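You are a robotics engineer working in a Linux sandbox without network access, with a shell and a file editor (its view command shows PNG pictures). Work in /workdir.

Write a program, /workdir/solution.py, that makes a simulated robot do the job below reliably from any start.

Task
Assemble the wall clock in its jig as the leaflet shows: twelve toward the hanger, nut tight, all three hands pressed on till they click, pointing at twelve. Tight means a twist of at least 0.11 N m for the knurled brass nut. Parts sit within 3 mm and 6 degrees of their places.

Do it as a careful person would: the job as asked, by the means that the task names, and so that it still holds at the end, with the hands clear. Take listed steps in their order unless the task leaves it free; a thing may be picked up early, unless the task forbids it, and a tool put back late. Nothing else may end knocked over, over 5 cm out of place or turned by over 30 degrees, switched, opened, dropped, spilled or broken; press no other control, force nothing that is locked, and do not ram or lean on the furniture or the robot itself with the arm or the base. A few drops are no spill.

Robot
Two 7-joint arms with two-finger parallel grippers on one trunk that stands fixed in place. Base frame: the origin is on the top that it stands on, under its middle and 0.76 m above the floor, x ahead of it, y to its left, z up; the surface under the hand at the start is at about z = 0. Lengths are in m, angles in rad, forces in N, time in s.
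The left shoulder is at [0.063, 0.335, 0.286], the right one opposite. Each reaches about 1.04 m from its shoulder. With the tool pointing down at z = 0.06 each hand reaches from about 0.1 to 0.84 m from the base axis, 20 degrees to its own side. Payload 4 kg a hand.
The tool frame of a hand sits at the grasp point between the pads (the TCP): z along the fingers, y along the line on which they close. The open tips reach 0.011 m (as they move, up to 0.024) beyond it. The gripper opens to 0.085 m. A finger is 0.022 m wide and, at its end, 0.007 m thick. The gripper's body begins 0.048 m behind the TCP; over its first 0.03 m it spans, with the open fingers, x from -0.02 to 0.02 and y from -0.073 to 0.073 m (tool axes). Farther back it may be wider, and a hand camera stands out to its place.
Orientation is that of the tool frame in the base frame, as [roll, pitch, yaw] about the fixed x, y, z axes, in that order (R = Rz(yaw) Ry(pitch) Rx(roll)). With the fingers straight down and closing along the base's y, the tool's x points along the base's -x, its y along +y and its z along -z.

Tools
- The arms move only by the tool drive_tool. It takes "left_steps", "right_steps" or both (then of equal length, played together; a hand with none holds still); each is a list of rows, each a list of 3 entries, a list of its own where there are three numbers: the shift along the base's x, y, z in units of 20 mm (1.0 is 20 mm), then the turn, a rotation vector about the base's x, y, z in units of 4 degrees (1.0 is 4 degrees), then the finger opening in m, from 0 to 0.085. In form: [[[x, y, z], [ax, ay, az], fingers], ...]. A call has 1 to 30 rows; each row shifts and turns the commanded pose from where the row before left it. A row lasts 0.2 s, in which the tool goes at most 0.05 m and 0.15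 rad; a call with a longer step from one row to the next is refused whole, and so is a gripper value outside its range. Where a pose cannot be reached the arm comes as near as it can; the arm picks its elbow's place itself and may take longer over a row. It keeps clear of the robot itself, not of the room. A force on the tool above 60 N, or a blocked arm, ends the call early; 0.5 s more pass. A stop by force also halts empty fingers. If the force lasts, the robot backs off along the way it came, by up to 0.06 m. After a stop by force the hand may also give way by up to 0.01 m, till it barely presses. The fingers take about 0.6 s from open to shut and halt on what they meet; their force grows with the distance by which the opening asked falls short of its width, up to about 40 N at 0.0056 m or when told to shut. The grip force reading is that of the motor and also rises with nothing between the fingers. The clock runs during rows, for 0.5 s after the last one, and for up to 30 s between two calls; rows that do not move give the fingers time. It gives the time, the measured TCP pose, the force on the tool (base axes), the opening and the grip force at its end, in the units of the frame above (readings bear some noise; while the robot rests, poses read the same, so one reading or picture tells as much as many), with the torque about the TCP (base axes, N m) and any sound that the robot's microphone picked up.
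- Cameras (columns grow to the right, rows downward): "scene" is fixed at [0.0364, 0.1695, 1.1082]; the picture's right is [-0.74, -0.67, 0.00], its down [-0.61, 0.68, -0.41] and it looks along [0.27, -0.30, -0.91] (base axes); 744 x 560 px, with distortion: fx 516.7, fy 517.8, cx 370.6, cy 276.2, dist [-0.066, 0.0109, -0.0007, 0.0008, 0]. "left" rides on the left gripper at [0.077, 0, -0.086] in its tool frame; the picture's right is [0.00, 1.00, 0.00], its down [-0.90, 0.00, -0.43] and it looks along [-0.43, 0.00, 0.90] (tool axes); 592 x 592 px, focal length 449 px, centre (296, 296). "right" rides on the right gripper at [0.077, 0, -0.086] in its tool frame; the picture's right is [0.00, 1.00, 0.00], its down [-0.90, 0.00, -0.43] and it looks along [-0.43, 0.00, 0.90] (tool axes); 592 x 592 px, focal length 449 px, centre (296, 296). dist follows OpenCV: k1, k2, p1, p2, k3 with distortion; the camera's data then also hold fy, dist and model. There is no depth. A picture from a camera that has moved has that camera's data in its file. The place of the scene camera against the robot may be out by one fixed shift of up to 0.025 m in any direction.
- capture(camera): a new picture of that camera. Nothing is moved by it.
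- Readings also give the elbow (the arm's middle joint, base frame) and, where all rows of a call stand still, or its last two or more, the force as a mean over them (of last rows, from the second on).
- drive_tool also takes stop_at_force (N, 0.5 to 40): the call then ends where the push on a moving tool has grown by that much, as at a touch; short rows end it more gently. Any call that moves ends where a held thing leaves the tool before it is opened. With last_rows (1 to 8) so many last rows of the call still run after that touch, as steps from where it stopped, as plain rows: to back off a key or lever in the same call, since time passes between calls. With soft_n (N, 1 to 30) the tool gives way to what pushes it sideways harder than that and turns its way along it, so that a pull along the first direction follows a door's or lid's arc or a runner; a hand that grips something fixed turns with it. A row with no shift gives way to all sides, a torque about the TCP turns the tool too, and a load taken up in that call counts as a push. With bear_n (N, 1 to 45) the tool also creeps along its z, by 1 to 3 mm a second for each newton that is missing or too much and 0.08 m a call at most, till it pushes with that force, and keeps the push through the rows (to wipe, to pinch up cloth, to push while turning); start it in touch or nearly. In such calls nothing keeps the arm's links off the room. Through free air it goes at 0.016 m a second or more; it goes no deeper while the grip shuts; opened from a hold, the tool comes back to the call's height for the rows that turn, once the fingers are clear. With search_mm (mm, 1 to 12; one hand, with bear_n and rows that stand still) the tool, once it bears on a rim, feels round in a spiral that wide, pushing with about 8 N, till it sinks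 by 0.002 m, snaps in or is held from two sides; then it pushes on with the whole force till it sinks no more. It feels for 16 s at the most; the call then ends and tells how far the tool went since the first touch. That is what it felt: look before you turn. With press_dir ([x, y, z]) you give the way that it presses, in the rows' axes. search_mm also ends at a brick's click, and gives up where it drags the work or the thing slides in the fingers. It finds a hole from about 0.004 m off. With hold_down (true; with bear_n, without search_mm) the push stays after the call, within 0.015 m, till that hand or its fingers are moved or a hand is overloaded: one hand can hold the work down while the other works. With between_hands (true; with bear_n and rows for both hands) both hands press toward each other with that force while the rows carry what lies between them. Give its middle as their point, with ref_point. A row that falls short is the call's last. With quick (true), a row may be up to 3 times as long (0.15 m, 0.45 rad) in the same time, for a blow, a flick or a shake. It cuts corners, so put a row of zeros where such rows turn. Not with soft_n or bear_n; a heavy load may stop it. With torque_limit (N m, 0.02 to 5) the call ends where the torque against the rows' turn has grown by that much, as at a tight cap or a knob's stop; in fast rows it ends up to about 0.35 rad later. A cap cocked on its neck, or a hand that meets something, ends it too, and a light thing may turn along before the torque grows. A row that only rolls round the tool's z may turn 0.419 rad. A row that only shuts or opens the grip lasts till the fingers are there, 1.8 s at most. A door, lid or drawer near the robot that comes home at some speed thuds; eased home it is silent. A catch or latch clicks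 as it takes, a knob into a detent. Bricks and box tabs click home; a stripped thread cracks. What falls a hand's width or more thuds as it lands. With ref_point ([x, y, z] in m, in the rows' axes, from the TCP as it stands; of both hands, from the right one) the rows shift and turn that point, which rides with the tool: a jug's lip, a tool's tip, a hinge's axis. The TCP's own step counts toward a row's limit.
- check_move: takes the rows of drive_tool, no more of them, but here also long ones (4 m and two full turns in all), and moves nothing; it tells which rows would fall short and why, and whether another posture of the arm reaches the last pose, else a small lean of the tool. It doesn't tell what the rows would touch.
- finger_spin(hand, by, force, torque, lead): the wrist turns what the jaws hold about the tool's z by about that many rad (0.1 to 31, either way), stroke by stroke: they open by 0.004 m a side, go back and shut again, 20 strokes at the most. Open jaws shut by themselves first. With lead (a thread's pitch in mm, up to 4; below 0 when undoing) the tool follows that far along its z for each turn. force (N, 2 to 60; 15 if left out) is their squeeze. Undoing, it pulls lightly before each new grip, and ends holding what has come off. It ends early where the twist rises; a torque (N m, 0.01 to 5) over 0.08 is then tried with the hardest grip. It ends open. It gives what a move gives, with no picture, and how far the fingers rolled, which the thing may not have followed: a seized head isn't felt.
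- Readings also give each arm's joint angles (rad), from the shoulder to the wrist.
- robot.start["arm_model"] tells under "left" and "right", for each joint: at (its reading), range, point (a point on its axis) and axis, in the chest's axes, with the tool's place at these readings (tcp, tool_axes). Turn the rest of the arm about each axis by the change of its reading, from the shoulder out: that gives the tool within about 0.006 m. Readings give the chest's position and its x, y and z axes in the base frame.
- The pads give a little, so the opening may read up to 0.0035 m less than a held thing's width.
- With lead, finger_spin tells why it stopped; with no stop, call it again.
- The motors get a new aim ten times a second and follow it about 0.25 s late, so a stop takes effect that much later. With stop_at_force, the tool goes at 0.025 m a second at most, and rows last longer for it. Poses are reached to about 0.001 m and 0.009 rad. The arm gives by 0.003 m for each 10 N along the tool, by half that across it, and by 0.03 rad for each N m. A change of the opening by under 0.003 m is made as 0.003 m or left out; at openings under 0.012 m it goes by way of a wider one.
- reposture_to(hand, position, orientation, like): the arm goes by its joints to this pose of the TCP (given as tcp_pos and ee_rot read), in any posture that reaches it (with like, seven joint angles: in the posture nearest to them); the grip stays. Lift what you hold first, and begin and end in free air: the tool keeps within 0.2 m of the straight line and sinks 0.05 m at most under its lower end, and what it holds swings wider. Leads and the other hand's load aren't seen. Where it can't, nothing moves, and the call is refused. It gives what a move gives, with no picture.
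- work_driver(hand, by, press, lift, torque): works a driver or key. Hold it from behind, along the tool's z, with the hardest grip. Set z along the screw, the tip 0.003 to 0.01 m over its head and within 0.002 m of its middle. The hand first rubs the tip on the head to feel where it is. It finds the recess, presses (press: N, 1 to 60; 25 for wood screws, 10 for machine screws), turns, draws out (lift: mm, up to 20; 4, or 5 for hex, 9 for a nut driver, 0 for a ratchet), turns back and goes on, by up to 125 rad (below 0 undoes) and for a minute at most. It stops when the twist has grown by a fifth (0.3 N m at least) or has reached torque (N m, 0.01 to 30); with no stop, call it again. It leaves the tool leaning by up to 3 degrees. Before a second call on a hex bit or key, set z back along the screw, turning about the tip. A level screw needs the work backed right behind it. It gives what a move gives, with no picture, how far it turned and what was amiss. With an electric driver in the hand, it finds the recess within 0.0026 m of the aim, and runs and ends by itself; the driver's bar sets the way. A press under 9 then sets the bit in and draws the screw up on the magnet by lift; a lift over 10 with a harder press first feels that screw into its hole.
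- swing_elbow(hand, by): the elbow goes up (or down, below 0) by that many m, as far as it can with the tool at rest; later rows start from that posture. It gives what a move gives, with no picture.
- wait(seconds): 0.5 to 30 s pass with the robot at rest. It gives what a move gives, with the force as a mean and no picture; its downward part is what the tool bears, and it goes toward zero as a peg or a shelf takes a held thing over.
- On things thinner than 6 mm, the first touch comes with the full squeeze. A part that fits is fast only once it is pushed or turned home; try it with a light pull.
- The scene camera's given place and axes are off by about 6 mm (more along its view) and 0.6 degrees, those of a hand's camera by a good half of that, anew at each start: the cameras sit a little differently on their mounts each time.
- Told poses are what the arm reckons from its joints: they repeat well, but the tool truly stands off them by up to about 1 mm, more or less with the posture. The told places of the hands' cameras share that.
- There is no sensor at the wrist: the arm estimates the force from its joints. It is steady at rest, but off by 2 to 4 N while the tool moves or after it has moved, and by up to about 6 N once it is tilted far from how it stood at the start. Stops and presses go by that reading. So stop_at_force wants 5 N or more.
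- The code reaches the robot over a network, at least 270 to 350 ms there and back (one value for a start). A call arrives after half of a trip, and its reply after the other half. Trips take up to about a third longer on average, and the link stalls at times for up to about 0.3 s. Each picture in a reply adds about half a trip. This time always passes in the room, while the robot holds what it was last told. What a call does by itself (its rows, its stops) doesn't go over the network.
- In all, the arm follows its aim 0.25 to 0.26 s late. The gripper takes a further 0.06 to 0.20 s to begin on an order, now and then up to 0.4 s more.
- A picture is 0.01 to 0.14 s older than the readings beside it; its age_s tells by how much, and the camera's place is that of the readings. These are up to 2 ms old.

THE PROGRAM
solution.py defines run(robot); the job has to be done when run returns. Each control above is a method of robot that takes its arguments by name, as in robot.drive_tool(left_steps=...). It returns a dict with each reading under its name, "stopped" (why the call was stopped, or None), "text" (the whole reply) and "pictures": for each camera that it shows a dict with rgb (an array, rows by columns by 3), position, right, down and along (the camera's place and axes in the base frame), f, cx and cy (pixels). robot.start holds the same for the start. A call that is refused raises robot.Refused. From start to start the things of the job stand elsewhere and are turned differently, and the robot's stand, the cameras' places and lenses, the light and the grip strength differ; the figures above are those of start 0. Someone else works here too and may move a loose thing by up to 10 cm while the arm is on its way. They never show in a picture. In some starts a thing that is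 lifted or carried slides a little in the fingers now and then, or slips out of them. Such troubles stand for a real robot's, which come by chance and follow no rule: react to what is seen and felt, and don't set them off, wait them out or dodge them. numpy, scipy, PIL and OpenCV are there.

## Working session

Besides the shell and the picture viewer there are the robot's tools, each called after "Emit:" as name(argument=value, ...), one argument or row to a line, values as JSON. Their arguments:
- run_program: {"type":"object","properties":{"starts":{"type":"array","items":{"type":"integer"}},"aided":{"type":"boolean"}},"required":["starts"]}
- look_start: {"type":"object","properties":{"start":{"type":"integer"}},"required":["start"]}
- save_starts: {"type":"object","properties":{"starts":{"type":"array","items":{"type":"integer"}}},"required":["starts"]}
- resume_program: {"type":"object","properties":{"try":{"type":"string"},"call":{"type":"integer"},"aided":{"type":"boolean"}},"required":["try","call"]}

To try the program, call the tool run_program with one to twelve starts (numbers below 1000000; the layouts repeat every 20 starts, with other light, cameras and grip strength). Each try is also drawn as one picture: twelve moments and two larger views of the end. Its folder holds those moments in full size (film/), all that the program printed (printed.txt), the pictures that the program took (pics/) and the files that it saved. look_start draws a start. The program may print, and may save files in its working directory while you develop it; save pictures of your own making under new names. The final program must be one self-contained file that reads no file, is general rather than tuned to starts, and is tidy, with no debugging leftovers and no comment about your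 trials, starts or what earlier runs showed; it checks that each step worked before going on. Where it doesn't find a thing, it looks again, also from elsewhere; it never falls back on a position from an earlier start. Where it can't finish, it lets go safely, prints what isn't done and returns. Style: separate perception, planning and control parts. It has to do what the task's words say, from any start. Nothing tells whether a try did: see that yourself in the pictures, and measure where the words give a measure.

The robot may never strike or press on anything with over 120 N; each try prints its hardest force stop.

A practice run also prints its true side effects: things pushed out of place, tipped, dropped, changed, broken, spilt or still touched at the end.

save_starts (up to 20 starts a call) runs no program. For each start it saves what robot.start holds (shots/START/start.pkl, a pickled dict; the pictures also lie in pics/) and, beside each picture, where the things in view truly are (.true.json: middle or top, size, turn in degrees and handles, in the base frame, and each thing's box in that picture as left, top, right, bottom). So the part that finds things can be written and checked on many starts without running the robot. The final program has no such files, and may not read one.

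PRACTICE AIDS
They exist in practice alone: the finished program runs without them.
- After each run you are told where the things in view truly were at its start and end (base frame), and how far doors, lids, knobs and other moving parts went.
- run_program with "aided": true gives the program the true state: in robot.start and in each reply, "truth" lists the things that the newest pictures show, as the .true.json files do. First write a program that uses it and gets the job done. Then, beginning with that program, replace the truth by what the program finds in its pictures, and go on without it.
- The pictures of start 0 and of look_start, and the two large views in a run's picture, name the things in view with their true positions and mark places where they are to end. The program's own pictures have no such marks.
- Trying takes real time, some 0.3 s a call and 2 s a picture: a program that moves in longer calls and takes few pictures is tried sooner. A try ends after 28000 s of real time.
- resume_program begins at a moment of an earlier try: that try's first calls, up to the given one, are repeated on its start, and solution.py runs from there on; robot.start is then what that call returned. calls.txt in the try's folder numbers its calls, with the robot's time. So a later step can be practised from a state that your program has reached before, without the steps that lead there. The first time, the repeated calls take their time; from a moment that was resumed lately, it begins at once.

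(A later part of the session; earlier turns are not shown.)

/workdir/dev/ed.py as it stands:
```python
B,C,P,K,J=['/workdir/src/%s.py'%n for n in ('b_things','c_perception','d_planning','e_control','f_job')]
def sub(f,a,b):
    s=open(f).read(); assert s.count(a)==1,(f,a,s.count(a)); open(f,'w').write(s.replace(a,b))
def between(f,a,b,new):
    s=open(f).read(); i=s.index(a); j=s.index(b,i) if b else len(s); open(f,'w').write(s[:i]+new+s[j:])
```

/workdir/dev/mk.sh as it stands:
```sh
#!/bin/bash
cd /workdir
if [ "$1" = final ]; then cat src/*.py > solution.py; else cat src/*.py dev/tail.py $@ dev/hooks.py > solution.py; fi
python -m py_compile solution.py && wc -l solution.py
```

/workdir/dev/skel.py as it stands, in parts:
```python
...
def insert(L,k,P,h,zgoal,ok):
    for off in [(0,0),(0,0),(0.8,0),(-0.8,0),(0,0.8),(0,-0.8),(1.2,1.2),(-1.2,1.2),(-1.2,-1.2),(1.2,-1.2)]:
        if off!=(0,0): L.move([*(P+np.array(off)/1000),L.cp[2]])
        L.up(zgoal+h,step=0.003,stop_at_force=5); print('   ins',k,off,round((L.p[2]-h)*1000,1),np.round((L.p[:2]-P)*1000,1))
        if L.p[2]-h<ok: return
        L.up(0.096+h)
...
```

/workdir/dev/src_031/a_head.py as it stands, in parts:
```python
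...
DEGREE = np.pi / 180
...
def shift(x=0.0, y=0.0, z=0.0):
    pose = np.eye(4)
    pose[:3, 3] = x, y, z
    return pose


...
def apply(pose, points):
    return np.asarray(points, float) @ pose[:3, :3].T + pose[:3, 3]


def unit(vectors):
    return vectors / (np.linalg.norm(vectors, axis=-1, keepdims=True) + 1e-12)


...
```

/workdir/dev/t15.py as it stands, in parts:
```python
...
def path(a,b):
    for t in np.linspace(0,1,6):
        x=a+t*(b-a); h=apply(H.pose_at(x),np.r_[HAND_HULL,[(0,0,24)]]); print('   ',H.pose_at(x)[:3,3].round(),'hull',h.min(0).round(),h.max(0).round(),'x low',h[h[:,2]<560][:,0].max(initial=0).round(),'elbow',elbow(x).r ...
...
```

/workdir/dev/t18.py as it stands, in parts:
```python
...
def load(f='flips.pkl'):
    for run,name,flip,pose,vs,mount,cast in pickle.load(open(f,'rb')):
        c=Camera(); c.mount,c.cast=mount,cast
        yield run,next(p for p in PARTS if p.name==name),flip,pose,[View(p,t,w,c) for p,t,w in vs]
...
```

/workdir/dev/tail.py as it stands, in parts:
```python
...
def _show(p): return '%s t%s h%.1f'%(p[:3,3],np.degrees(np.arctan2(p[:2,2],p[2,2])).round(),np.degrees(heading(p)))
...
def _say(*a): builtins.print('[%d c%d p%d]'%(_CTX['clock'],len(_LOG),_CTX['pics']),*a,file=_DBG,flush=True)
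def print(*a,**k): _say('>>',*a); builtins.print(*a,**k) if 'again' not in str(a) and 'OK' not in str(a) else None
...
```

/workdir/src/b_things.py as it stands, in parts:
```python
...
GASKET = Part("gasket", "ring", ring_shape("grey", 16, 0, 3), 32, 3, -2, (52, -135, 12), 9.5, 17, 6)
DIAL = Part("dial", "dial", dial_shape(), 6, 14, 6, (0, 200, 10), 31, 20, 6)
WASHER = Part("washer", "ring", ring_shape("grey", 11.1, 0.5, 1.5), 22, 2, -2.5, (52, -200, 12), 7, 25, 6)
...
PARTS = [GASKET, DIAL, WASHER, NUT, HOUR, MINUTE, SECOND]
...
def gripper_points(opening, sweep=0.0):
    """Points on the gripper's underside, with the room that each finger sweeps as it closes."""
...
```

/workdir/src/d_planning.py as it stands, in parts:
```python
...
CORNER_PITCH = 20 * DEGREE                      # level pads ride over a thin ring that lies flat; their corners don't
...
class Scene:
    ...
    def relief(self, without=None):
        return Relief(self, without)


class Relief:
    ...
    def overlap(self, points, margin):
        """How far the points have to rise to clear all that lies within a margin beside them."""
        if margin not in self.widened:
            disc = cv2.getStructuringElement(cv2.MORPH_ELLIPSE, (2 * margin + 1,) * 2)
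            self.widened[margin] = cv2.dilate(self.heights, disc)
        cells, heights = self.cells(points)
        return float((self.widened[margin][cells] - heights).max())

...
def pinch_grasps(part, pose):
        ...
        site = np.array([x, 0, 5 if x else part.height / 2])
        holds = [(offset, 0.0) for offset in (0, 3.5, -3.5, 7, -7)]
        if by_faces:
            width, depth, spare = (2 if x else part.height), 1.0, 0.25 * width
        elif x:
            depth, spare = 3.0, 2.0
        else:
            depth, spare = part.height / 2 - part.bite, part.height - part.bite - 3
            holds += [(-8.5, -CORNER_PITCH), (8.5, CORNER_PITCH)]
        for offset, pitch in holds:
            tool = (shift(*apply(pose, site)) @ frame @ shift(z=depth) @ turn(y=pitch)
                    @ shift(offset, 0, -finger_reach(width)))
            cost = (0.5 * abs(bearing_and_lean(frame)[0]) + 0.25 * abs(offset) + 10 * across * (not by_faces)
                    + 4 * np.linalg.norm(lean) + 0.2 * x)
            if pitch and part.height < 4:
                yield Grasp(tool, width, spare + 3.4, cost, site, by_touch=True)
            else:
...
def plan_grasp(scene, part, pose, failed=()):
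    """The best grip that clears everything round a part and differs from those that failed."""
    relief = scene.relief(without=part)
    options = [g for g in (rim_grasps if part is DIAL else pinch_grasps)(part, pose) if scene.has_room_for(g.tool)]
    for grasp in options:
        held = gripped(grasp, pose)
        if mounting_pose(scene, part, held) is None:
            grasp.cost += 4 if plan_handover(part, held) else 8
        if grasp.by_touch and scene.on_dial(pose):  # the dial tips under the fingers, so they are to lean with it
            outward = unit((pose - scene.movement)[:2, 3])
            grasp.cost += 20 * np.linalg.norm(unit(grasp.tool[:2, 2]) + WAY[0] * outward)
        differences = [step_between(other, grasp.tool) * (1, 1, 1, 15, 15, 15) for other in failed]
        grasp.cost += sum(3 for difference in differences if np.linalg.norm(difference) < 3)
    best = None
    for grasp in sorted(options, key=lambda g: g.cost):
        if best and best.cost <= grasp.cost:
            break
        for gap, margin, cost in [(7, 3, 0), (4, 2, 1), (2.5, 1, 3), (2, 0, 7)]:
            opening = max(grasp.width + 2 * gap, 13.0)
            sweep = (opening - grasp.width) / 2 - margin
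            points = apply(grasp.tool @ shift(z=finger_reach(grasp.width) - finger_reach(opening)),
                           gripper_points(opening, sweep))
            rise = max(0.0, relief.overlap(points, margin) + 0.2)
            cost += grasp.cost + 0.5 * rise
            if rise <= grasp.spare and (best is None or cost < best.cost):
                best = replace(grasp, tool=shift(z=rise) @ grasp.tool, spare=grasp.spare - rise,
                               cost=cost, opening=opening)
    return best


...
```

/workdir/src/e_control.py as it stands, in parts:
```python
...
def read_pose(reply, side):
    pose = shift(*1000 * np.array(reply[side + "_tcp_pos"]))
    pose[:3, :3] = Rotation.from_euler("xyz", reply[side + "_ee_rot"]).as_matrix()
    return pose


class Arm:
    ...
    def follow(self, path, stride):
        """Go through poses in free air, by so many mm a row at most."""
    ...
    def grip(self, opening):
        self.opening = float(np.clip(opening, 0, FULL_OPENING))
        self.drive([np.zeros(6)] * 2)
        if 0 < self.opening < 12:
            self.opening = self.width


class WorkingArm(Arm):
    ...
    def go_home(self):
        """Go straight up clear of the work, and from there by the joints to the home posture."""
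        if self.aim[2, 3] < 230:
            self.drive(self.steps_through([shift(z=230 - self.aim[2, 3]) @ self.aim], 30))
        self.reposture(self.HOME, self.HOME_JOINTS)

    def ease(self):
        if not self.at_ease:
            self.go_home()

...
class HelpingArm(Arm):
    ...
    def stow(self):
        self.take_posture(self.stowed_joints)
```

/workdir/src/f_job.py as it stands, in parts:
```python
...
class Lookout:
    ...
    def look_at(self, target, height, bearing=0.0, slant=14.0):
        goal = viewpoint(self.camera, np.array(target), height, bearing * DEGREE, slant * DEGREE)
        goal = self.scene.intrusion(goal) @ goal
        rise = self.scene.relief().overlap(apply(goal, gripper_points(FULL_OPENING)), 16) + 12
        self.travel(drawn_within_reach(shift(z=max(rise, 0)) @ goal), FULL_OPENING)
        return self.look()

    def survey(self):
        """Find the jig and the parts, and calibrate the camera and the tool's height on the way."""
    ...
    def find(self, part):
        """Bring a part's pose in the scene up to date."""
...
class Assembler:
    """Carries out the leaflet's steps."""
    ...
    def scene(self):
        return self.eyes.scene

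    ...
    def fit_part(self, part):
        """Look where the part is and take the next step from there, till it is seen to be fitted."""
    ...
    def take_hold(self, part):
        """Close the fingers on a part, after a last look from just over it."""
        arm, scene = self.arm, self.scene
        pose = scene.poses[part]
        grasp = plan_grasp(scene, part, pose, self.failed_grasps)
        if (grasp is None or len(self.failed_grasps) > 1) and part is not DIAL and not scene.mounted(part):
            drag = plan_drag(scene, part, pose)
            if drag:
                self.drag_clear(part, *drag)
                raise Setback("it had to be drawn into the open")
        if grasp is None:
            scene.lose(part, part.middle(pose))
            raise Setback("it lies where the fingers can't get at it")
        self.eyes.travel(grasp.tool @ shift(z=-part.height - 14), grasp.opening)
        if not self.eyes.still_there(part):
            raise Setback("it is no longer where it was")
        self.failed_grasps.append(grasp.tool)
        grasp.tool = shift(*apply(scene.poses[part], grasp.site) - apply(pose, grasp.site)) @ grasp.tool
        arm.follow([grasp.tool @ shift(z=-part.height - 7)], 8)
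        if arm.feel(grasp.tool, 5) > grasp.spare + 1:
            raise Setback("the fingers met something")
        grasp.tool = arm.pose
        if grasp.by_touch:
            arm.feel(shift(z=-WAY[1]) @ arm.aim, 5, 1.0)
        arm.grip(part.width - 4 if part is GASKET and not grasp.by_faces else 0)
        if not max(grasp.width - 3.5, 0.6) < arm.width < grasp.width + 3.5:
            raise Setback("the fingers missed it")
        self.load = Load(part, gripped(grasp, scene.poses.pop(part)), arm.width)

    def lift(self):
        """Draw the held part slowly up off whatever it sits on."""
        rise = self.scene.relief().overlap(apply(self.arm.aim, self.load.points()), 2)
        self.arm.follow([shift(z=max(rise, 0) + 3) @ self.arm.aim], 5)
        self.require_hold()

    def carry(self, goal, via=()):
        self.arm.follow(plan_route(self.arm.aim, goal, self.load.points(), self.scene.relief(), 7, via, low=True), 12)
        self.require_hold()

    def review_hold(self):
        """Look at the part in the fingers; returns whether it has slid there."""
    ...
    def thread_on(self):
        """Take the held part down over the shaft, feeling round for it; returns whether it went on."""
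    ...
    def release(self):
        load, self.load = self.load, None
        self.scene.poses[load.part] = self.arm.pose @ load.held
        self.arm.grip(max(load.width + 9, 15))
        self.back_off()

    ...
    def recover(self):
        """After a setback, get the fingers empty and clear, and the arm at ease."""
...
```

Emit:
run_program(
  starts=[600,601,602,603,605,606],
  aided=true,
)

```text
start 600: the program ran to its end; ended at 497 s after 243 calls; force stops 0; side effects: none; picture: runs/033_start600/film.png
truly, at the start (base frame, m): rubber gasket middle [0.357, -0.055, 0.054], turned -90.0 degrees; berry clock dial middle [0.305, 0.28, 0.057], turned -55.0 degrees; steel washer middle [0.357, -0.12, 0.053], turned -90.0 degrees; knurled brass nut middle [0.357, -0.182, 0.054], turned -90.0 degrees; hour hand middle [0.26, -0.055, 0.057], turned -90.0 degrees; minute hand middle [0.271, -0.119, 0.057], turned -90.0 degrees; second hand middle [0.271, -0.182, 0.058], turned -90.0 degrees; drying box knob middle [0.494, -0.304, 0.08], turned to -35.0 degrees (shut -35.0, open 35.0); drying box plug middle [0.42, -0.498, 0.16], turned 180.0 degrees; leaflet middle [0.63, -0.165, 0.373], turned -90.0 degrees; drying box door middle [0.501, -0.126, 0.127], turned to 0.0 degrees (shut 0.0, open 110.0); drying box cord middle [0.471, -0.44, 0.031]; clock movement middle [0.318, 0.08, 0.066], turned -90.0 degrees; clock work board middle [0.305, 0.08, 0.03], turned -90.0 degrees; press screw middle [0.72, 0.269, 0.203], turned to 0.0 degrees (shut 0.0, open 1620.0)
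truly, at the end (base frame, m): berry clock dial middle [0.305, 0.081, 0.067], turned -70.0 degrees; steel washer middle [0.308, 0.03, 0.066], turned -82.0 degrees; knurled brass nut middle [0.357, -0.182, 0.054], turned -90.0 degrees; hour hand middle [0.261, -0.055, 0.057], turned -90.0 degrees; minute hand middle [0.271, -0.119, 0.057], turned -90.0 degrees; second hand middle [0.271, -0.182, 0.058], turned -90.0 degrees; clock movement middle [0.318, 0.08, 0.066], turned -90.0 degrees; clock work board middle [0.305, 0.08, 0.03], turned -90.0 degrees; leaflet middle [0.63, -0.165, 0.373], turned -90.0 degrees; drying box door middle [0.501, -0.126, 0.127], turned to 0.0 degrees (shut 0.0, open 110.0)
truly, parts that move: drying box knob turns from -35 (shut) to 35 (open) degrees: -35 at the start, -35 to -35 on the way, -35 at the end; drying box door turns from 0 (shut) to 110 (open) degrees: 0 at the start, 0 to 0 on the way, 0 at the end; press screw turns from 0 (shut) to 1620 (open) degrees: 0 at the start, 0 to 0 on the way, 0 at the end; press plate slides from 0 (shut) to 14 (open) mm: -0 at the start, -0 to -0 on the way, -0 at the end; kitchen scale tare button slides from 0 (shut) to 2 (open) mm: -0 at the start, -0 to -0 on the way, -0 at the end
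The clock is assembled.

start 601: the program ran to its end; ended at 502 s after 254 calls; force stops 0; side effects: none; picture: runs/033_start601/film.png
truly, at the start (base frame, m): rubber gasket middle [0.357, -0.005, 0.054], turned -90.0 degrees; berry clock dial middle [0.305, 0.33, 0.057], turned -55.0 degrees; steel washer middle [0.357, -0.07, 0.053], turned -90.0 degrees; knurled brass nut middle [0.357, -0.132, 0.054], turned -90.0 degrees; hour hand middle [0.26, -0.005, 0.057], turned -90.0 degrees; minute hand middle [0.271, -0.069, 0.057], turned -90.0 degrees; second hand middle [0.271, -0.132, 0.058], turned -90.0 degrees; leaflet middle [0.63, -0.115, 0.373], turned -90.0 degrees; drying box door middle [0.501, -0.076, 0.127], turned to 0.0 degrees (shut 0.0, open 110.0); drying box knob middle [0.494, -0.254, 0.08], turned to -35.0 degrees (shut -35.0, open 35.0); clock movement middle [0.318, 0.13, 0.066], turned -90.0 degrees; clock work board middle [0.305, 0.13, 0.03], turned -90.0 degrees; press screw middle [0.72, 0.319, 0.203], turned to 0.0 degrees (shut 0.0, open 1620.0); drying box cord middle [0.471, -0.39, 0.031]; press ram middle [0.72, 0.3, 0.101], slid to 0.0 (shut 0.0, open 0.036); press plate middle [0.72, 0.3, 0.069], slid to -0.0 (shut 0.0, open 0.014)
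truly, at the end (base frame, m): berry clock dial middle [0.305, 0.13, 0.067], turned -82.0 degrees; steel washer middle [0.304, 0.13, 0.066], turned -145.0 degrees; knurled brass nut middle [0.357, -0.132, 0.054], turned -90.0 degrees; hour hand middle [0.261, -0.005, 0.057], turned -90.0 degrees; minute hand middle [0.271, -0.069, 0.057], turned -90.0 degrees; second hand middle [0.271, -0.132, 0.058], turned -90.0 degrees; clock movement middle [0.318, 0.13, 0.066], turned -90.0 degrees; clock work board middle [0.305, 0.13, 0.03], turned -90.0 degrees; drying box door middle [0.501, -0.076, 0.127], turned to 0.0 degrees (shut 0.0, open 110.0); leaflet middle [0.63, -0.115, 0.373], turned -90.0 degrees
truly, parts that move: drying box door turns from 0 (shut) to 110 (open) degrees: 0 at the start, 0 to 0 on the way, 0 at the end; drying box knob turns from -35 (shut) to 35 (open) degrees: -35 at the start, -35 to -35 on the way, -35 at the end; press screw turns from 0 (shut) to 1620 (open) degrees: 0 at the start, 0 to 0 on the way, 0 at the end; press ram slides from 0 (shut) to 36 (open) mm: 0 at the start, 0 to 0 on the way, 0 at the end; press plate slides from 0 (shut) to 14 (open) mm: -0 at the start, -0 to -0 on the way, -0 at the end
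The clock is assembled.

start 602: the program ran to its end; ended at 155 s after 82 calls; force stops 0; side effects: none; picture: runs/033_start602/film.png
truly, at the start (base frame, m): rubber gasket middle [0.307, -0.005, 0.054], turned -90.0 degrees; berry clock dial middle [0.255, 0.33, 0.057], turned -55.0 degrees; steel washer middle [0.307, -0.07, 0.053], turned -90.0 degrees; knurled brass nut middle [0.307, -0.132, 0.054], turned -90.0 degrees; hour hand middle [0.21, -0.005, 0.057], turned -90.0 degrees; minute hand middle [0.221, -0.069, 0.057], turned -90.0 degrees; second hand middle [0.221, -0.132, 0.058], turned -90.0 degrees; leaflet middle [0.58, -0.115, 0.373], turned -90.0 degrees; drying box door middle [0.451, -0.076, 0.127], turned to 0.0 degrees (shut 0.0, open 110.0); drying box knob middle [0.444, -0.254, 0.08], turned to -35.0 degrees (shut -35.0, open 35.0); drying box plug middle [0.37, -0.448, 0.16], turned 180.0 degrees; press screw middle [0.67, 0.319, 0.203], turned to 0.0 degrees (shut 0.0, open 1620.0); clock movement middle [0.268, 0.13, 0.066], turned -90.0 degrees; drying box cord middle [0.421, -0.39, 0.031]; press ram middle [0.67, 0.3, 0.101], slid to 0.0 (shut 0.0, open 0.036); clock work board middle [0.255, 0.13, 0.03], turned -90.0 degrees
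truly, at the end (base frame, m): berry clock dial middle [0.256, 0.13, 0.067], turned -88.0 degrees; steel washer middle [0.307, -0.07, 0.053], turned -90.0 degrees; knurled brass nut middle [0.307, -0.132, 0.054], turned -90.0 degrees; hour hand middle [0.211, -0.005, 0.057], turned -90.0 degrees; minute hand middle [0.221, -0.069, 0.057], turned -90.0 degrees; second hand middle [0.221, -0.132, 0.058], turned -90.0 degrees; clock work board middle [0.255, 0.13, 0.03], turned -90.0 degrees; drying box door middle [0.451, -0.076, 0.127], turned to 0.0 degrees (shut 0.0, open 110.0); leaflet middle [0.58, -0.115, 0.373], turned -90.0 degrees
truly, parts that move: drying box door turns from 0 (shut) to 110 (open) degrees: 0 at the start, 0 to 0 on the way, 0 at the end; drying box knob turns from -35 (shut) to 35 (open) degrees: -35 at the start, -35 to -35 on the way, -35 at the end; press screw turns from 0 (shut) to 1620 (open) degrees: 0 at the start, 0 to 0 on the way, 0 at the end; press ram slides from 0 (shut) to 36 (open) mm: 0 at the start, 0 to 0 on the way, 0 at the end; press plate slides from 0 (shut) to 14 (open) mm: -0 at the start, -0 to -0 on the way, -0 at the end
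Stopped: it is no longer where it was
Not fitted: gasket, dial, washer, nut, hour hand, minute hand, second hand

start 603: the program ran to its end; ended at 499 s after 243 calls; force stops 0; side effects: none; picture: runs/033_start603/film.png
truly, at the start (base frame, m): rubber gasket middle [0.307, -0.055, 0.054], turned -90.0 degrees; berry clock dial middle [0.255, 0.28, 0.057], turned -55.0 degrees; steel washer middle [0.307, -0.12, 0.053], turned -90.0 degrees; knurled brass nut middle [0.307, -0.182, 0.054], turned -90.0 degrees; hour hand middle [0.21, -0.055, 0.057], turned -90.0 degrees; minute hand middle [0.221, -0.119, 0.057], turned -90.0 degrees; second hand middle [0.221, -0.182, 0.058], turned -90.0 degrees; drying box plug middle [0.37, -0.498, 0.16], turned 180.0 degrees; drying box knob middle [0.444, -0.304, 0.08], turned to -35.0 degrees (shut -35.0, open 35.0); leaflet middle [0.58, -0.165, 0.373], turned -90.0 degrees; drying box door middle [0.451, -0.126, 0.127], turned to 0.0 degrees (shut 0.0, open 110.0); drying box cord middle [0.421, -0.44, 0.031]; press screw middle [0.67, 0.269, 0.203], turned to 0.0 degrees (shut 0.0, open 1620.0); clock movement middle [0.268, 0.08, 0.066], turned -90.0 degrees; press ram middle [0.67, 0.25, 0.101], slid to 0.0 (shut 0.0, open 0.036); clock work board middle [0.255, 0.08, 0.03], turned -90.0 degrees
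truly, at the end (base frame, m): berry clock dial middle [0.255, 0.081, 0.067], turned -94.0 degrees; steel washer middle [0.254, 0.031, 0.066], turned -58.0 degrees; knurled brass nut middle [0.307, -0.182, 0.054], turned -90.0 degrees; hour hand middle [0.211, -0.055, 0.057], turned -90.0 degrees; minute hand middle [0.221, -0.119, 0.057], turned -90.0 degrees; second hand middle [0.221, -0.182, 0.058], turned -90.0 degrees; clock movement middle [0.268, 0.08, 0.066], turned -90.0 degrees; clock work board middle [0.255, 0.08, 0.03], turned -90.0 degrees; leaflet middle [0.58, -0.165, 0.373], turned -90.0 degrees; drying box door middle [0.451, -0.126, 0.127], turned to 0.0 degrees (shut 0.0, open 110.0)
truly, parts that move: drying box knob turns from -35 (shut) to 35 (open) degrees: -35 at the start, -35 to -35 on the way, -35 at the end; drying box door turns from 0 (shut) to 110 (open) degrees: 0 at the start, 0 to 0 on the way, 0 at the end; press screw turns from 0 (shut) to 1620 (open) degrees: 0 at the start, 0 to 0 on the way, 0 at the end; press ram slides from 0 (shut) to 36 (open) mm: 0 at the start, 0 to 0 on the way, 0 at the end; press plate slides from 0 (shut) to 14 (open) mm: -0 at the start, -0 to -0 on the way, -0 at the end; kitchen scale tare button slides from 0 (shut) to 2 (open) mm: -0 at the start, -0 to -0 on the way, -0 at the end
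The clock is assembled.

start 605: the program ran to its end; ended at 571 s after 280 calls; force stops 0; side effects: none; picture: runs/033_start605/film.png
truly, at the start (base frame, m): rubber gasket middle [0.357, -0.005, 0.054], turned -90.0 degrees; berry clock dial middle [0.305, 0.33, 0.057], turned -55.0 degrees; steel washer middle [0.357, -0.07, 0.053], turned -90.0 degrees; knurled brass nut middle [0.357, -0.132, 0.054], turned -90.0 degrees; hour hand middle [0.26, -0.005, 0.057], turned -90.0 degrees; minute hand middle [0.271, -0.069, 0.057], turned -90.0 degrees; second hand middle [0.271, -0.132, 0.058], turned -90.0 degrees; drying box door middle [0.501, -0.076, 0.127], turned to 0.0 degrees (shut 0.0, open 110.0); drying box knob middle [0.494, -0.254, 0.08], turned to -35.0 degrees (shut -35.0, open 35.0); leaflet middle [0.63, -0.115, 0.373], turned -90.0 degrees; drying box plug middle [0.42, -0.448, 0.16], turned 180.0 degrees; clock movement middle [0.318, 0.13, 0.066], turned -90.0 degrees; clock work board middle [0.305, 0.13, 0.03], turned -90.0 degrees; drying box cord middle [0.471, -0.39, 0.031]; press screw middle [0.72, 0.319, 0.203], turned to 0.0 degrees (shut 0.0, open 1620.0); press ram middle [0.72, 0.3, 0.101], slid to 0.0 (shut 0.0, open 0.036)
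truly, at the end (base frame, m): berry clock dial middle [0.305, 0.13, 0.067], turned -113.0 degrees; steel washer middle [0.306, 0.129, 0.066], turned -177.0 degrees; knurled brass nut middle [0.357, -0.132, 0.054], turned -90.0 degrees; hour hand middle [0.261, -0.005, 0.057], turned -90.0 degrees; minute hand middle [0.271, -0.069, 0.057], turned -90.0 degrees; second hand middle [0.271, -0.132, 0.058], turned -90.0 degrees; clock movement middle [0.319, 0.129, 0.066], turned -90.0 degrees; clock work board middle [0.305, 0.13, 0.03], turned -90.0 degrees; drying box door middle [0.501, -0.076, 0.127], turned to 0.0 degrees (shut 0.0, open 110.0); leaflet middle [0.63, -0.115, 0.373], turned -90.0 degrees
truly, parts that move: drying box door turns from 0 (shut) to 110 (open) degrees: 0 at the start, 0 to 0 on the way, 0 at the end; drying box knob turns from -35 (shut) to 35 (open) degrees: -35 at the start, -35 to -35 on the way, -35 at the end; press screw turns from 0 (shut) to 1620 (open) degrees: 0 at the start, 0 to 0 on the way, 0 at the end; press ram slides from 0 (shut) to 36 (open) mm: 0 at the start, 0 to 0 on the way, 0 at the end; press plate slides from 0 (shut) to 14 (open) mm: -0 at the start, -0 to -0 on the way, -0 at the end
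The clock is assembled.

start 606: the program ran to its end; ended at 564 s after 266 calls; force stops 0; side effects: none; picture: runs/033_start606/film.png
truly, at the start (base frame, m): rubber gasket middle [0.307, -0.005, 0.054], turned -90.0 degrees; berry clock dial middle [0.255, 0.33, 0.057], turned -55.0 degrees; steel washer middle [0.307, -0.07, 0.053], turned -90.0 degrees; knurled brass nut middle [0.307, -0.132, 0.054], turned -90.0 degrees; hour hand middle [0.211, -0.005, 0.057], turned -90.0 degrees; minute hand middle [0.221, -0.069, 0.057], turned -90.0 degrees; second hand middle [0.222, -0.132, 0.058], turned -90.0 degrees; leaflet middle [0.58, -0.115, 0.373], turned -90.0 degrees; drying box door middle [0.451, -0.076, 0.127], turned to 0.0 degrees (shut 0.0, open 110.0); drying box knob middle [0.444, -0.254, 0.08], turned to -35.0 degrees (shut -35.0, open 35.0); drying box plug middle [0.37, -0.448, 0.16], turned -180.0 degrees; press screw middle [0.67, 0.32, 0.203], turned to 0.0 degrees (shut 0.0, open 1620.0); clock movement middle [0.268, 0.13, 0.066], turned -90.0 degrees; clock work board middle [0.255, 0.13, 0.03], turned -90.0 degrees; press ram middle [0.67, 0.3, 0.101], slid to 0.0 (shut 0.0, open 0.036); drying box cord middle [0.422, -0.39, 0.031]
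truly, at the end (base frame, m): berry clock dial middle [0.256, 0.13, 0.067], turned -97.0 degrees; steel washer middle [0.199, 0.13, 0.066], turned -103.0 degrees; knurled brass nut middle [0.307, -0.132, 0.054], turned -90.0 degrees; hour hand middle [0.211, -0.005, 0.057], turned -90.0 degrees; minute hand middle [0.221, -0.068, 0.057], turned -90.0 degrees; second hand middle [0.222, -0.132, 0.058], turned -90.0 degrees; clock movement middle [0.269, 0.13, 0.066], turned -90.0 degrees; clock work board middle [0.255, 0.13, 0.03], turned -90.0 degrees; drying box door middle [0.451, -0.076, 0.127], turned to 0.0 degrees (shut 0.0, open 110.0); leaflet middle [0.58, -0.115, 0.373], turned -90.0 degrees
truly, parts that move: drying box door turns from 0 (shut) to 110 (open) degrees: 0 at the start, 0 to 0 on the way, 0 at the end; drying box knob turns from -35 (shut) to 35 (open) degrees: -35 at the start, -35 to -35 on the way, -35 at the end; press screw turns from 0 (shut) to 1620 (open) degrees: 0 at the start, 0 to 0 on the way, 0 at the end; press ram slides from 0 (shut) to 36 (open) mm: 0 at the start, 0 to 0 on the way, 0 at the end; press plate slides from 0 (shut) to 14 (open) mm: -0 at the start, -0 to -0 on the way, -0 at the end; kitchen scale tare button slides from 0 (shut) to 2 (open) mm: -0 at the start, -0 to -0 on the way, -0 at the end
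The clock is assembled.
```

```bash
cd /workdir; grep RES runs/033*/dbg.txt | sed 's/runs.033_start//; s/.dbg.txt:[^]]*]//; s/RES//; s/the fingers//' | sort -k3,3n -k5,5n -k7,7n | cut -c1-60
```

```text
605  way -1 depth 2.5 r 36 mis 3 GOT [-8.9 -0.2 23.2] t[163.
603  way -1 depth 2.5 r 37 mis 0 FAIL  missed it
601  way -1 depth 2.5 r 40 mis 2 FAIL  missed it
601  way -1 depth 2.5 r 40 mis 3 FAIL  missed it
605  way -1 depth 2.5 r 40 mis 3 GOT [-9.   0.1 23.3] t[ 163
601  way -1 depth 2.5 r 41 mis 3 GOT [-7.4  0.1 24. ] t[ 163
600  way -1 depth 2.5 r 43 mis 4 FAIL  missed it
605  way -1 depth 2.5 r 44 mis 1 FAIL  missed it
600  way -1 depth 2.5 r 49 mis 176 FAIL  missed it
601  way -1 depth 2.5 r 50 mis 3 FAIL  missed it
601  way -1 depth 2.5 r 50 mis 4 FAIL  missed it
601  way -1 depth 2.5 r 50 mis 4 FAIL  missed it
603  way 1 depth 1.2 r 32 mis 3 FAIL  missed it
603  way 1 depth 1.2 r 36 mis 1 FAIL  missed it
603  way 1 depth 1.2 r 37 mis 3 FAIL  missed it
603  way 1 depth 1.2 r 38 mis 2 FAIL  missed it
606  way 1 depth 1.2 r 42 mis 15 FAIL  missed it
601  way 1 depth 1.2 r 49 mis 1 FAIL  missed it
600  way 1 depth 1.2 r 50 mis 3 FAIL  missed it
601  way 1 depth 1.2 r 50 mis 4 FAIL  missed it
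601  way 1 depth 1.2 r 50 mis 4 FAIL  missed it
600  way 1 depth 1.2 r 51 mis 3 FAIL  missed it
606  way 1 depth 1.2 r 51 mis 999 FAIL it lies where  can't 
606  way 1 depth 1.2 r 51 mis 999 FAIL it lies where  can't 
606  way 1 depth 2.5 r 31 mis 0 GOT [ 9.2 -0.  24.3] t[-167.
605  way 1 depth 2.5 r 32 mis 1 FAIL  missed it
605  way 1 depth 2.5 r 32 mis 4 GOT [ 8.2 -0.3 23.1] t[-165.
603  way 1 depth 2.5 r 37 mis 2 FAIL  missed it
605  way 1 depth 2.5 r 44 mis 1 GOT [ 8.3 -0.1 23.9] t[-159.
605  way 1 depth 2.5 r 44 mis 3 FAIL  missed it
600  way 1 depth 2.5 r 48 mis 4 FAIL  missed it
605  way 1 depth 5.0 r 34 mis 2 FAIL  missed it
603  way 1 depth 5.0 r 37 mis 4 FAIL  missed it
600  way 1 depth 5.0 r 43 mis 0 FAIL  missed it
606  way 1 depth 5.0 r 43 mis 16 FAIL  missed it
605  way 1 depth 5.0 r 44 mis 3 FAIL  missed it
600  way 1 depth 5.0 r 47 mis 4 FAIL  missed it
606  way 1 depth 5.0 r 47 mis 30 FAIL  missed it
601  way 1 depth 5.0 r 50 mis 4 FAIL  missed it
601  way 1 depth 5.0 r 52 mis 4 GOT [ 8.4  0.3 24.4] t[-163.
600  way 1 depth 5.0 r 56 mis 4 FAIL  missed it
606  way 1 depth 9.0 r 29 mis 1 FAIL  missed it
605  way 1 depth 9.0 r 30 mis 0 GOT [ 7.8 -0.1 24.1] t[-160.
605  way 1 depth 9.0 r 30 mis 5 FAIL  missed it
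606  way 1 depth 9.0 r 30 mis 1 FAIL  missed it
603  way 1 depth 9.0 r 31 mis 0 FAIL  missed it
603  way 1 depth 9.0 r 32 mis 4 GOT [ 9.1  0.3 23.8] t[-160.
603  way 1 depth 9.0 r 37 mis 4 FAIL  missed it
600  way 1 depth 9.0 r 45 mis 5 FAIL  missed it
600  way 1 depth 9.0 r 46 mis 5 FAIL  missed it
603  way 1 depth 9.0 r 47 mis 1 FAIL  missed it
606  way 1 depth 9.0 r 51 mis 180 FAIL  missed it
606  way 1 depth 9.0 r 51 mis 999 FAIL it lies where  can't 
606  way 1 depth 9.0 r 51 mis 999 FAIL it lies where  can't 
600  way 1 depth 9.0 r 57 mis 3 GOT [ 7.   0.1 25. ] t[-170.
```

```bash
cd /workdir/dev; cat > t26.py <<'E'
from data import *
import re
for d in sorted(glob.glob('/workdir/runs/033*')):
    st,log=pickle.load(open(d+'/log.pkl','rb')); rows=[]
    def tr(i,step,name):
        while 0<=i<len(log):
            if log[i][0]=='capture':
                for t in log[i][2].get('truth') or []:
                    if t['name']==name: return t
            i+=step
    for m in re.finditer(r'c(\d+) p\d+\] RES way (\S+) depth (\S+) r (\d+) mis (\d+) (GOT|FAIL the fingers missed)',open(d+'/dbg.txt').read()):
        c=int(m[1])-1
        while not(log[c][0]=='drive_tool' and log[c][1]['left_steps'][0][2]==0 and log[c-1][1].get('stop_at_force')): c-=1
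        T=read_pose(log[c][2],'left'); T0=read_pose(log[c-1][2],'left'); a,b=tr(c,-1,'steel washer'),tr(c,1,'steel washer')
        if not b: continue
        x=unit(-T[:2,2]); y=np.array([-x[1],x[0]]); dv=(np.array(b['centre'])-a['centre'])[:2]*1000
        da,db=tr(c,-1,'berry clock dial'),tr(c,1,'berry clock dial')
        print(d[-3:],m[2],m[3],'r'+m[4],'mis'+m[5],m[6][:4],'moved corner %.0f side %.0f'%(dv@x,dv@y),'dial %.0f'%(db['yaw']-da['yaw']),'stop' if log[c-1][2]['stopped'] else '    ','z %.1f'%T0[2,3],'F',log[c][2]['left_force'],'w',log[c][2]['left_width'],(log[c][2]['stopped'] or '')[:20])
E
python t26.py | sort -k6,6 -k3,3n
```

```text
600 1 1.2 r50 mis3 FAIL moved corner -1 side 1 dial 1      z 91.6 F [-2.1, -0.3, 0.5] w 0.0 stopped in row 2 (le
600 1 1.2 r51 mis3 FAIL moved corner 0 side 0 dial -3      z 91.3 F [1.1, 2.3, 0.1] w 0.0 
601 1 1.2 r49 mis1 FAIL moved corner -0 side 5 dial 1      z 90.2 F [0.3, -1.2, 1.7] w 0.0 
601 1 1.2 r50 mis4 FAIL moved corner -1 side 1 dial 0      z 90.4 F [0.5, -2.5, -0.1] w 0.0 
601 1 1.2 r50 mis4 FAIL moved corner 0 side 3 dial 0      z 91.0 F [0.5, -0.5, 0.6] w 0.0 
603 1 1.2 r32 mis3 FAIL moved corner 0 side 1 dial 0      z 90.0 F [-2.3, -1.9, 3.0] w 0.0 
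603 1 1.2 r36 mis1 FAIL moved corner 11 side -8 dial -2      z 91.2 F [-0.9, -1.4, 2.4] w 0.0 
603 1 1.2 r37 mis3 FAIL moved corner -0 side -3 dial -2      z 91.0 F [-0.9, -1.5, 1.9] w 0.0 
603 1 1.2 r38 mis2 FAIL moved corner -3 side 4 dial 0      z 90.4 F [-1.3, -1.6, 3.8] w 0.0 
606 1 1.2 r42 mis15 FAIL moved corner -0 side -1 dial -2 stop z 90.2 F [-3.9, 0.8, 2.1] w 0.0 
600 -1 2.5 r43 mis4 FAIL moved corner 0 side -3 dial 2      z 90.9 F [0.8, 1.0, 3.9] w 0.0 
600 1 2.5 r48 mis4 FAIL moved corner 0 side 1 dial 2      z 89.9 F [-0.5, 2.2, -1.3] w 0.0 
601 -1 2.5 r40 mis2 FAIL moved corner -1 side -7 dial 4      z 88.7 F [0.4, -1.7, 1.6] w 0.0 
601 -1 2.5 r40 mis3 FAIL moved corner 0 side 0 dial -3      z 88.2 F [1.2, 0.1, 1.5] w 0.0 
601 -1 2.5 r50 mis3 FAIL moved corner 1 side 1 dial 0      z 90.4 F [0.5, -0.8, 1.8] w 0.0 
601 -1 2.5 r50 mis4 FAIL moved corner -1 side -2 dial 1      z 90.5 F [0.0, -0.4, 0.7] w 0.0 
601 -1 2.5 r50 mis4 FAIL moved corner -1 side 1 dial -2      z 90.7 F [1.3, -1.1, 1.1] w 0.0 
603 -1 2.5 r37 mis0 FAIL moved corner 1 side 2 dial 2      z 90.7 F [-1.3, -1.9, 0.8] w 0.0 
603 1 2.5 r37 mis2 FAIL moved corner 0 side 1 dial -2      z 89.3 F [0.2, -1.8, 2.5] w 0.0 
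605 -1 2.5 r44 mis1 FAIL moved corner -0 side 1 dial 0      z 91.7 F [-0.7, 0.7, 1.2] w 0.0 
605 1 2.5 r32 mis1 FAIL moved corner 2 side -1 dial -3      z 89.9 F [0.2, -1.0, 1.5] w 0.0 
605 1 2.5 r44 mis3 FAIL moved corner -1 side 2 dial 1      z 90.0 F [0.3, -1.0, 2.1] w 0.0 
600 1 5.0 r43 mis0 FAIL moved corner 0 side 11 dial 4      z 87.4 F [-1.3, 0.2, 1.2] w 0.0 
600 1 5.0 r47 mis4 FAIL moved corner 2 side -3 dial -1      z 87.6 F [-0.9, 0.6, 2.0] w 0.0 
600 1 5.0 r56 mis4 FAIL moved corner -0 side 2 dial 2      z 87.1 F [-0.4, 1.8, 0.0] w 0.0 
601 1 5.0 r50 mis4 FAIL moved corner 1 side 10 dial 6      z 86.7 F [0.9, -1.6, 1.0] w 0.0 
603 1 5.0 r37 mis4 FAIL moved corner 1 side -2 dial -2      z 87.3 F [-2.0, -1.9, 1.2] w 0.0 
605 1 5.0 r34 mis2 FAIL moved corner -1 side -13 dial -15      z 86.8 F [-0.3, -2.5, 3.3] w 0.0 
605 1 5.0 r44 mis3 FAIL moved corner 0 side 0 dial 1      z 88.0 F [0.4, -0.3, 1.5] w 0.0 
606 1 5.0 r43 mis16 FAIL moved corner -1 side -11 dial -8      z 87.6 F [-0.6, -3.1, 3.5] w 0.0 
606 1 5.0 r47 mis30 FAIL moved corner -2 side -9 dial -7      z 88.7 F [-2.8, 1.5, 3.6] w 0.0 
600 1 9.0 r45 mis5 FAIL moved corner 1 side 8 dial 9      z 83.4 F [0.6, -1.1, 5.0] w 0.0 
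600 1 9.0 r46 mis5 FAIL moved corner 1 side 1 dial 3      z 83.5 F [-2.0, 0.9, 3.6] w 0.0 
603 1 9.0 r31 mis0 FAIL moved corner 1 side 7 dial 5 stop z 87.9 F [-1.9, -2.0, 6.0] w 0.0 
603 1 9.0 r37 mis4 FAIL moved corner 0 side -5 dial -6      z 85.3 F [0.9, -5.1, 8.1] w 0.0 
605 1 9.0 r30 mis5 FAIL moved corner 2 side -8 dial -10 stop z 87.7 F [-1.1, -1.1, 4.8] w 0.0 
606 1 9.0 r29 mis1 FAIL moved corner 1 side 10 dial 11 stop z 88.0 F [-3.7, -1.1, 6.6] w 0.0 
606 1 9.0 r30 mis1 FAIL moved corner -1 side 1 dial 2 stop z 87.9 F [-1.1, -0.7, 6.5] w 0.0 
601 -1 2.5 r41 mis3 GOT moved corner -0 side 1 dial 0      z 89.4 F [1.0, -1.4, 0.5] w 0.0216 
605 -1 2.5 r36 mis3 GOT moved corner 0 side -1 dial 0      z 89.4 F [0.1, -0.2, 1.8] w 0.022 
605 -1 2.5 r40 mis3 GOT moved corner 0 side 0 dial -1      z 89.1 F [-0.4, 0.5, 0.7] w 0.022 
605 1 2.5 r32 mis4 GOT moved corner 0 side 0 dial 0      z 89.1 F [0.0, -0.1, 0.9] w 0.022 
605 1 2.5 r44 mis1 GOT moved corner 0 side 0 dial 1      z 90.2 F [-0.5, -0.5, 1.2] w 0.0216 
606 1 2.5 r31 mis0 GOT moved corner 1 side 0 dial 1      z 88.9 F [-0.4, 0.8, 1.8] w 0.022 
601 1 5.0 r52 mis4 GOT moved corner -0 side -1 dial 0      z 86.5 F [0.3, -0.6, 1.0] w 0.0216 
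600 1 9.0 r57 mis3 GOT moved corner -0 side -1 dial 0      z 82.9 F [-2.0, 1.9, 1.1] w 0.022 
603 1 9.0 r32 mis4 GOT moved corner 0 side 0 dial 1 stop z 87.8 F [-2.3, -1.8, 4.4] w 0.0219 
605 1 9.0 r30 mis0 GOT moved corner 0 side 0 dial 1 stop z 87.1 F [0.1, -0.6, 1.5] w 0.022 
```

```bash
cd /workdir; python - <<'E'
import sys; sys.path.insert(0,'dev')
from ed import *
sub(P,'holds += [(-8.5, -CORNER_PITCH), (8.5, CORNER_PITCH)]','holds += [(-WAY[3], -WAY[2] * DEGREE), (WAY[3], WAY[2] * DEGREE)]')
sub(J,'''        arm.grip(part.width - 4 if part is GASKET and not grasp.by_faces else 0)
''','''        for opening in WAY[4] if grasp.by_touch else [part.width - 4 if part is GASKET and not grasp.by_faces else 0]:
            arm.grip(opening)
''')
E
cat > dev/x_washer.py <<'E'

WAY=[1,3,20,8.5,(0,)]
def _lab(s):
    rng=np.random.default_rng(int(abs(s.arm.robot.start['left_tcp_pos'][0])*1e5)+int(s.arm.robot.start['pictures']['left']['rgb'][:9,:9].sum()))
    s.helper.stow(); s.arm.go_home(); s.eyes.survey()
    s.fit_part(GASKET); s.fit_part(DIAL)
    off=s.scene.movement[:2,3]-np.array(_TRUTH['clock work board']['centre'][:2])*1000
    part=WASHER
    while not s.load:
        try: s.eyes.find(part); s.take_hold(part); s.lift(); s.review_hold()
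        except Setback: s.recover()
    for i in range(28):
        tag='none'
        try:
            if s.load:
                r=rng.uniform(33,48); a=rng.uniform(-130,-70)*DEGREE
                spot=apply(s.scene.movement,(r*np.cos(a),r*np.sin(a),28.5))
                goal=shift(*spot-(s.arm.aim@s.load.held)[:3,3])@s.arm.aim
                goal=shift(z=max(0,s.scene.relief().overlap(apply(goal,gripper_points(36)),2)+1))@goal
                s.carry(shift(z=10)@goal); s.arm.follow([goal],5); s.release()
            WAY[2:4]=[(0.01,0),(10,8.5),(20,8.5),(20,10),(32,9.5)][rng.integers(5)]; WAY[4]=[(18,),(26,23,20,17)][rng.integers(2)]
            s.arm.ease(); s.failed_grasps.clear(); s.scene.poses.pop(part,None); s.eyes.look_at(apply(s.scene.movement,(0,-40,25)),170,90)
            c=np.array(_TRUTH['steel washer']['centre'][:2])*1000+off; s.scene.poses[part]=shift(*c,65.3); s.scene.last_seen[part]=np.r_[c,66]
            s.eyes.find(part); d=(s.scene.poses[part]-s.scene.movement)[:2,3]; tag='RES pitch %.0f off %.1f close %d r %.0f'%(*WAY[2:4],len(WAY[4]),np.hypot(*d))
            s.take_hold(part); s.lift(); s.review_hold(); _say(tag,'GOT',_show(s.load.held))
        except Setback as e: _say(tag,'FAIL',e); s.recover()
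    if s.load: s.thread_on(); s.release()
    s.done=PARTS
Assembler.assemble=_lab
_LIMIT=[720,900]
E
dev/mk.sh dev/x_washer.py
```

```text
1964 solution.py
```

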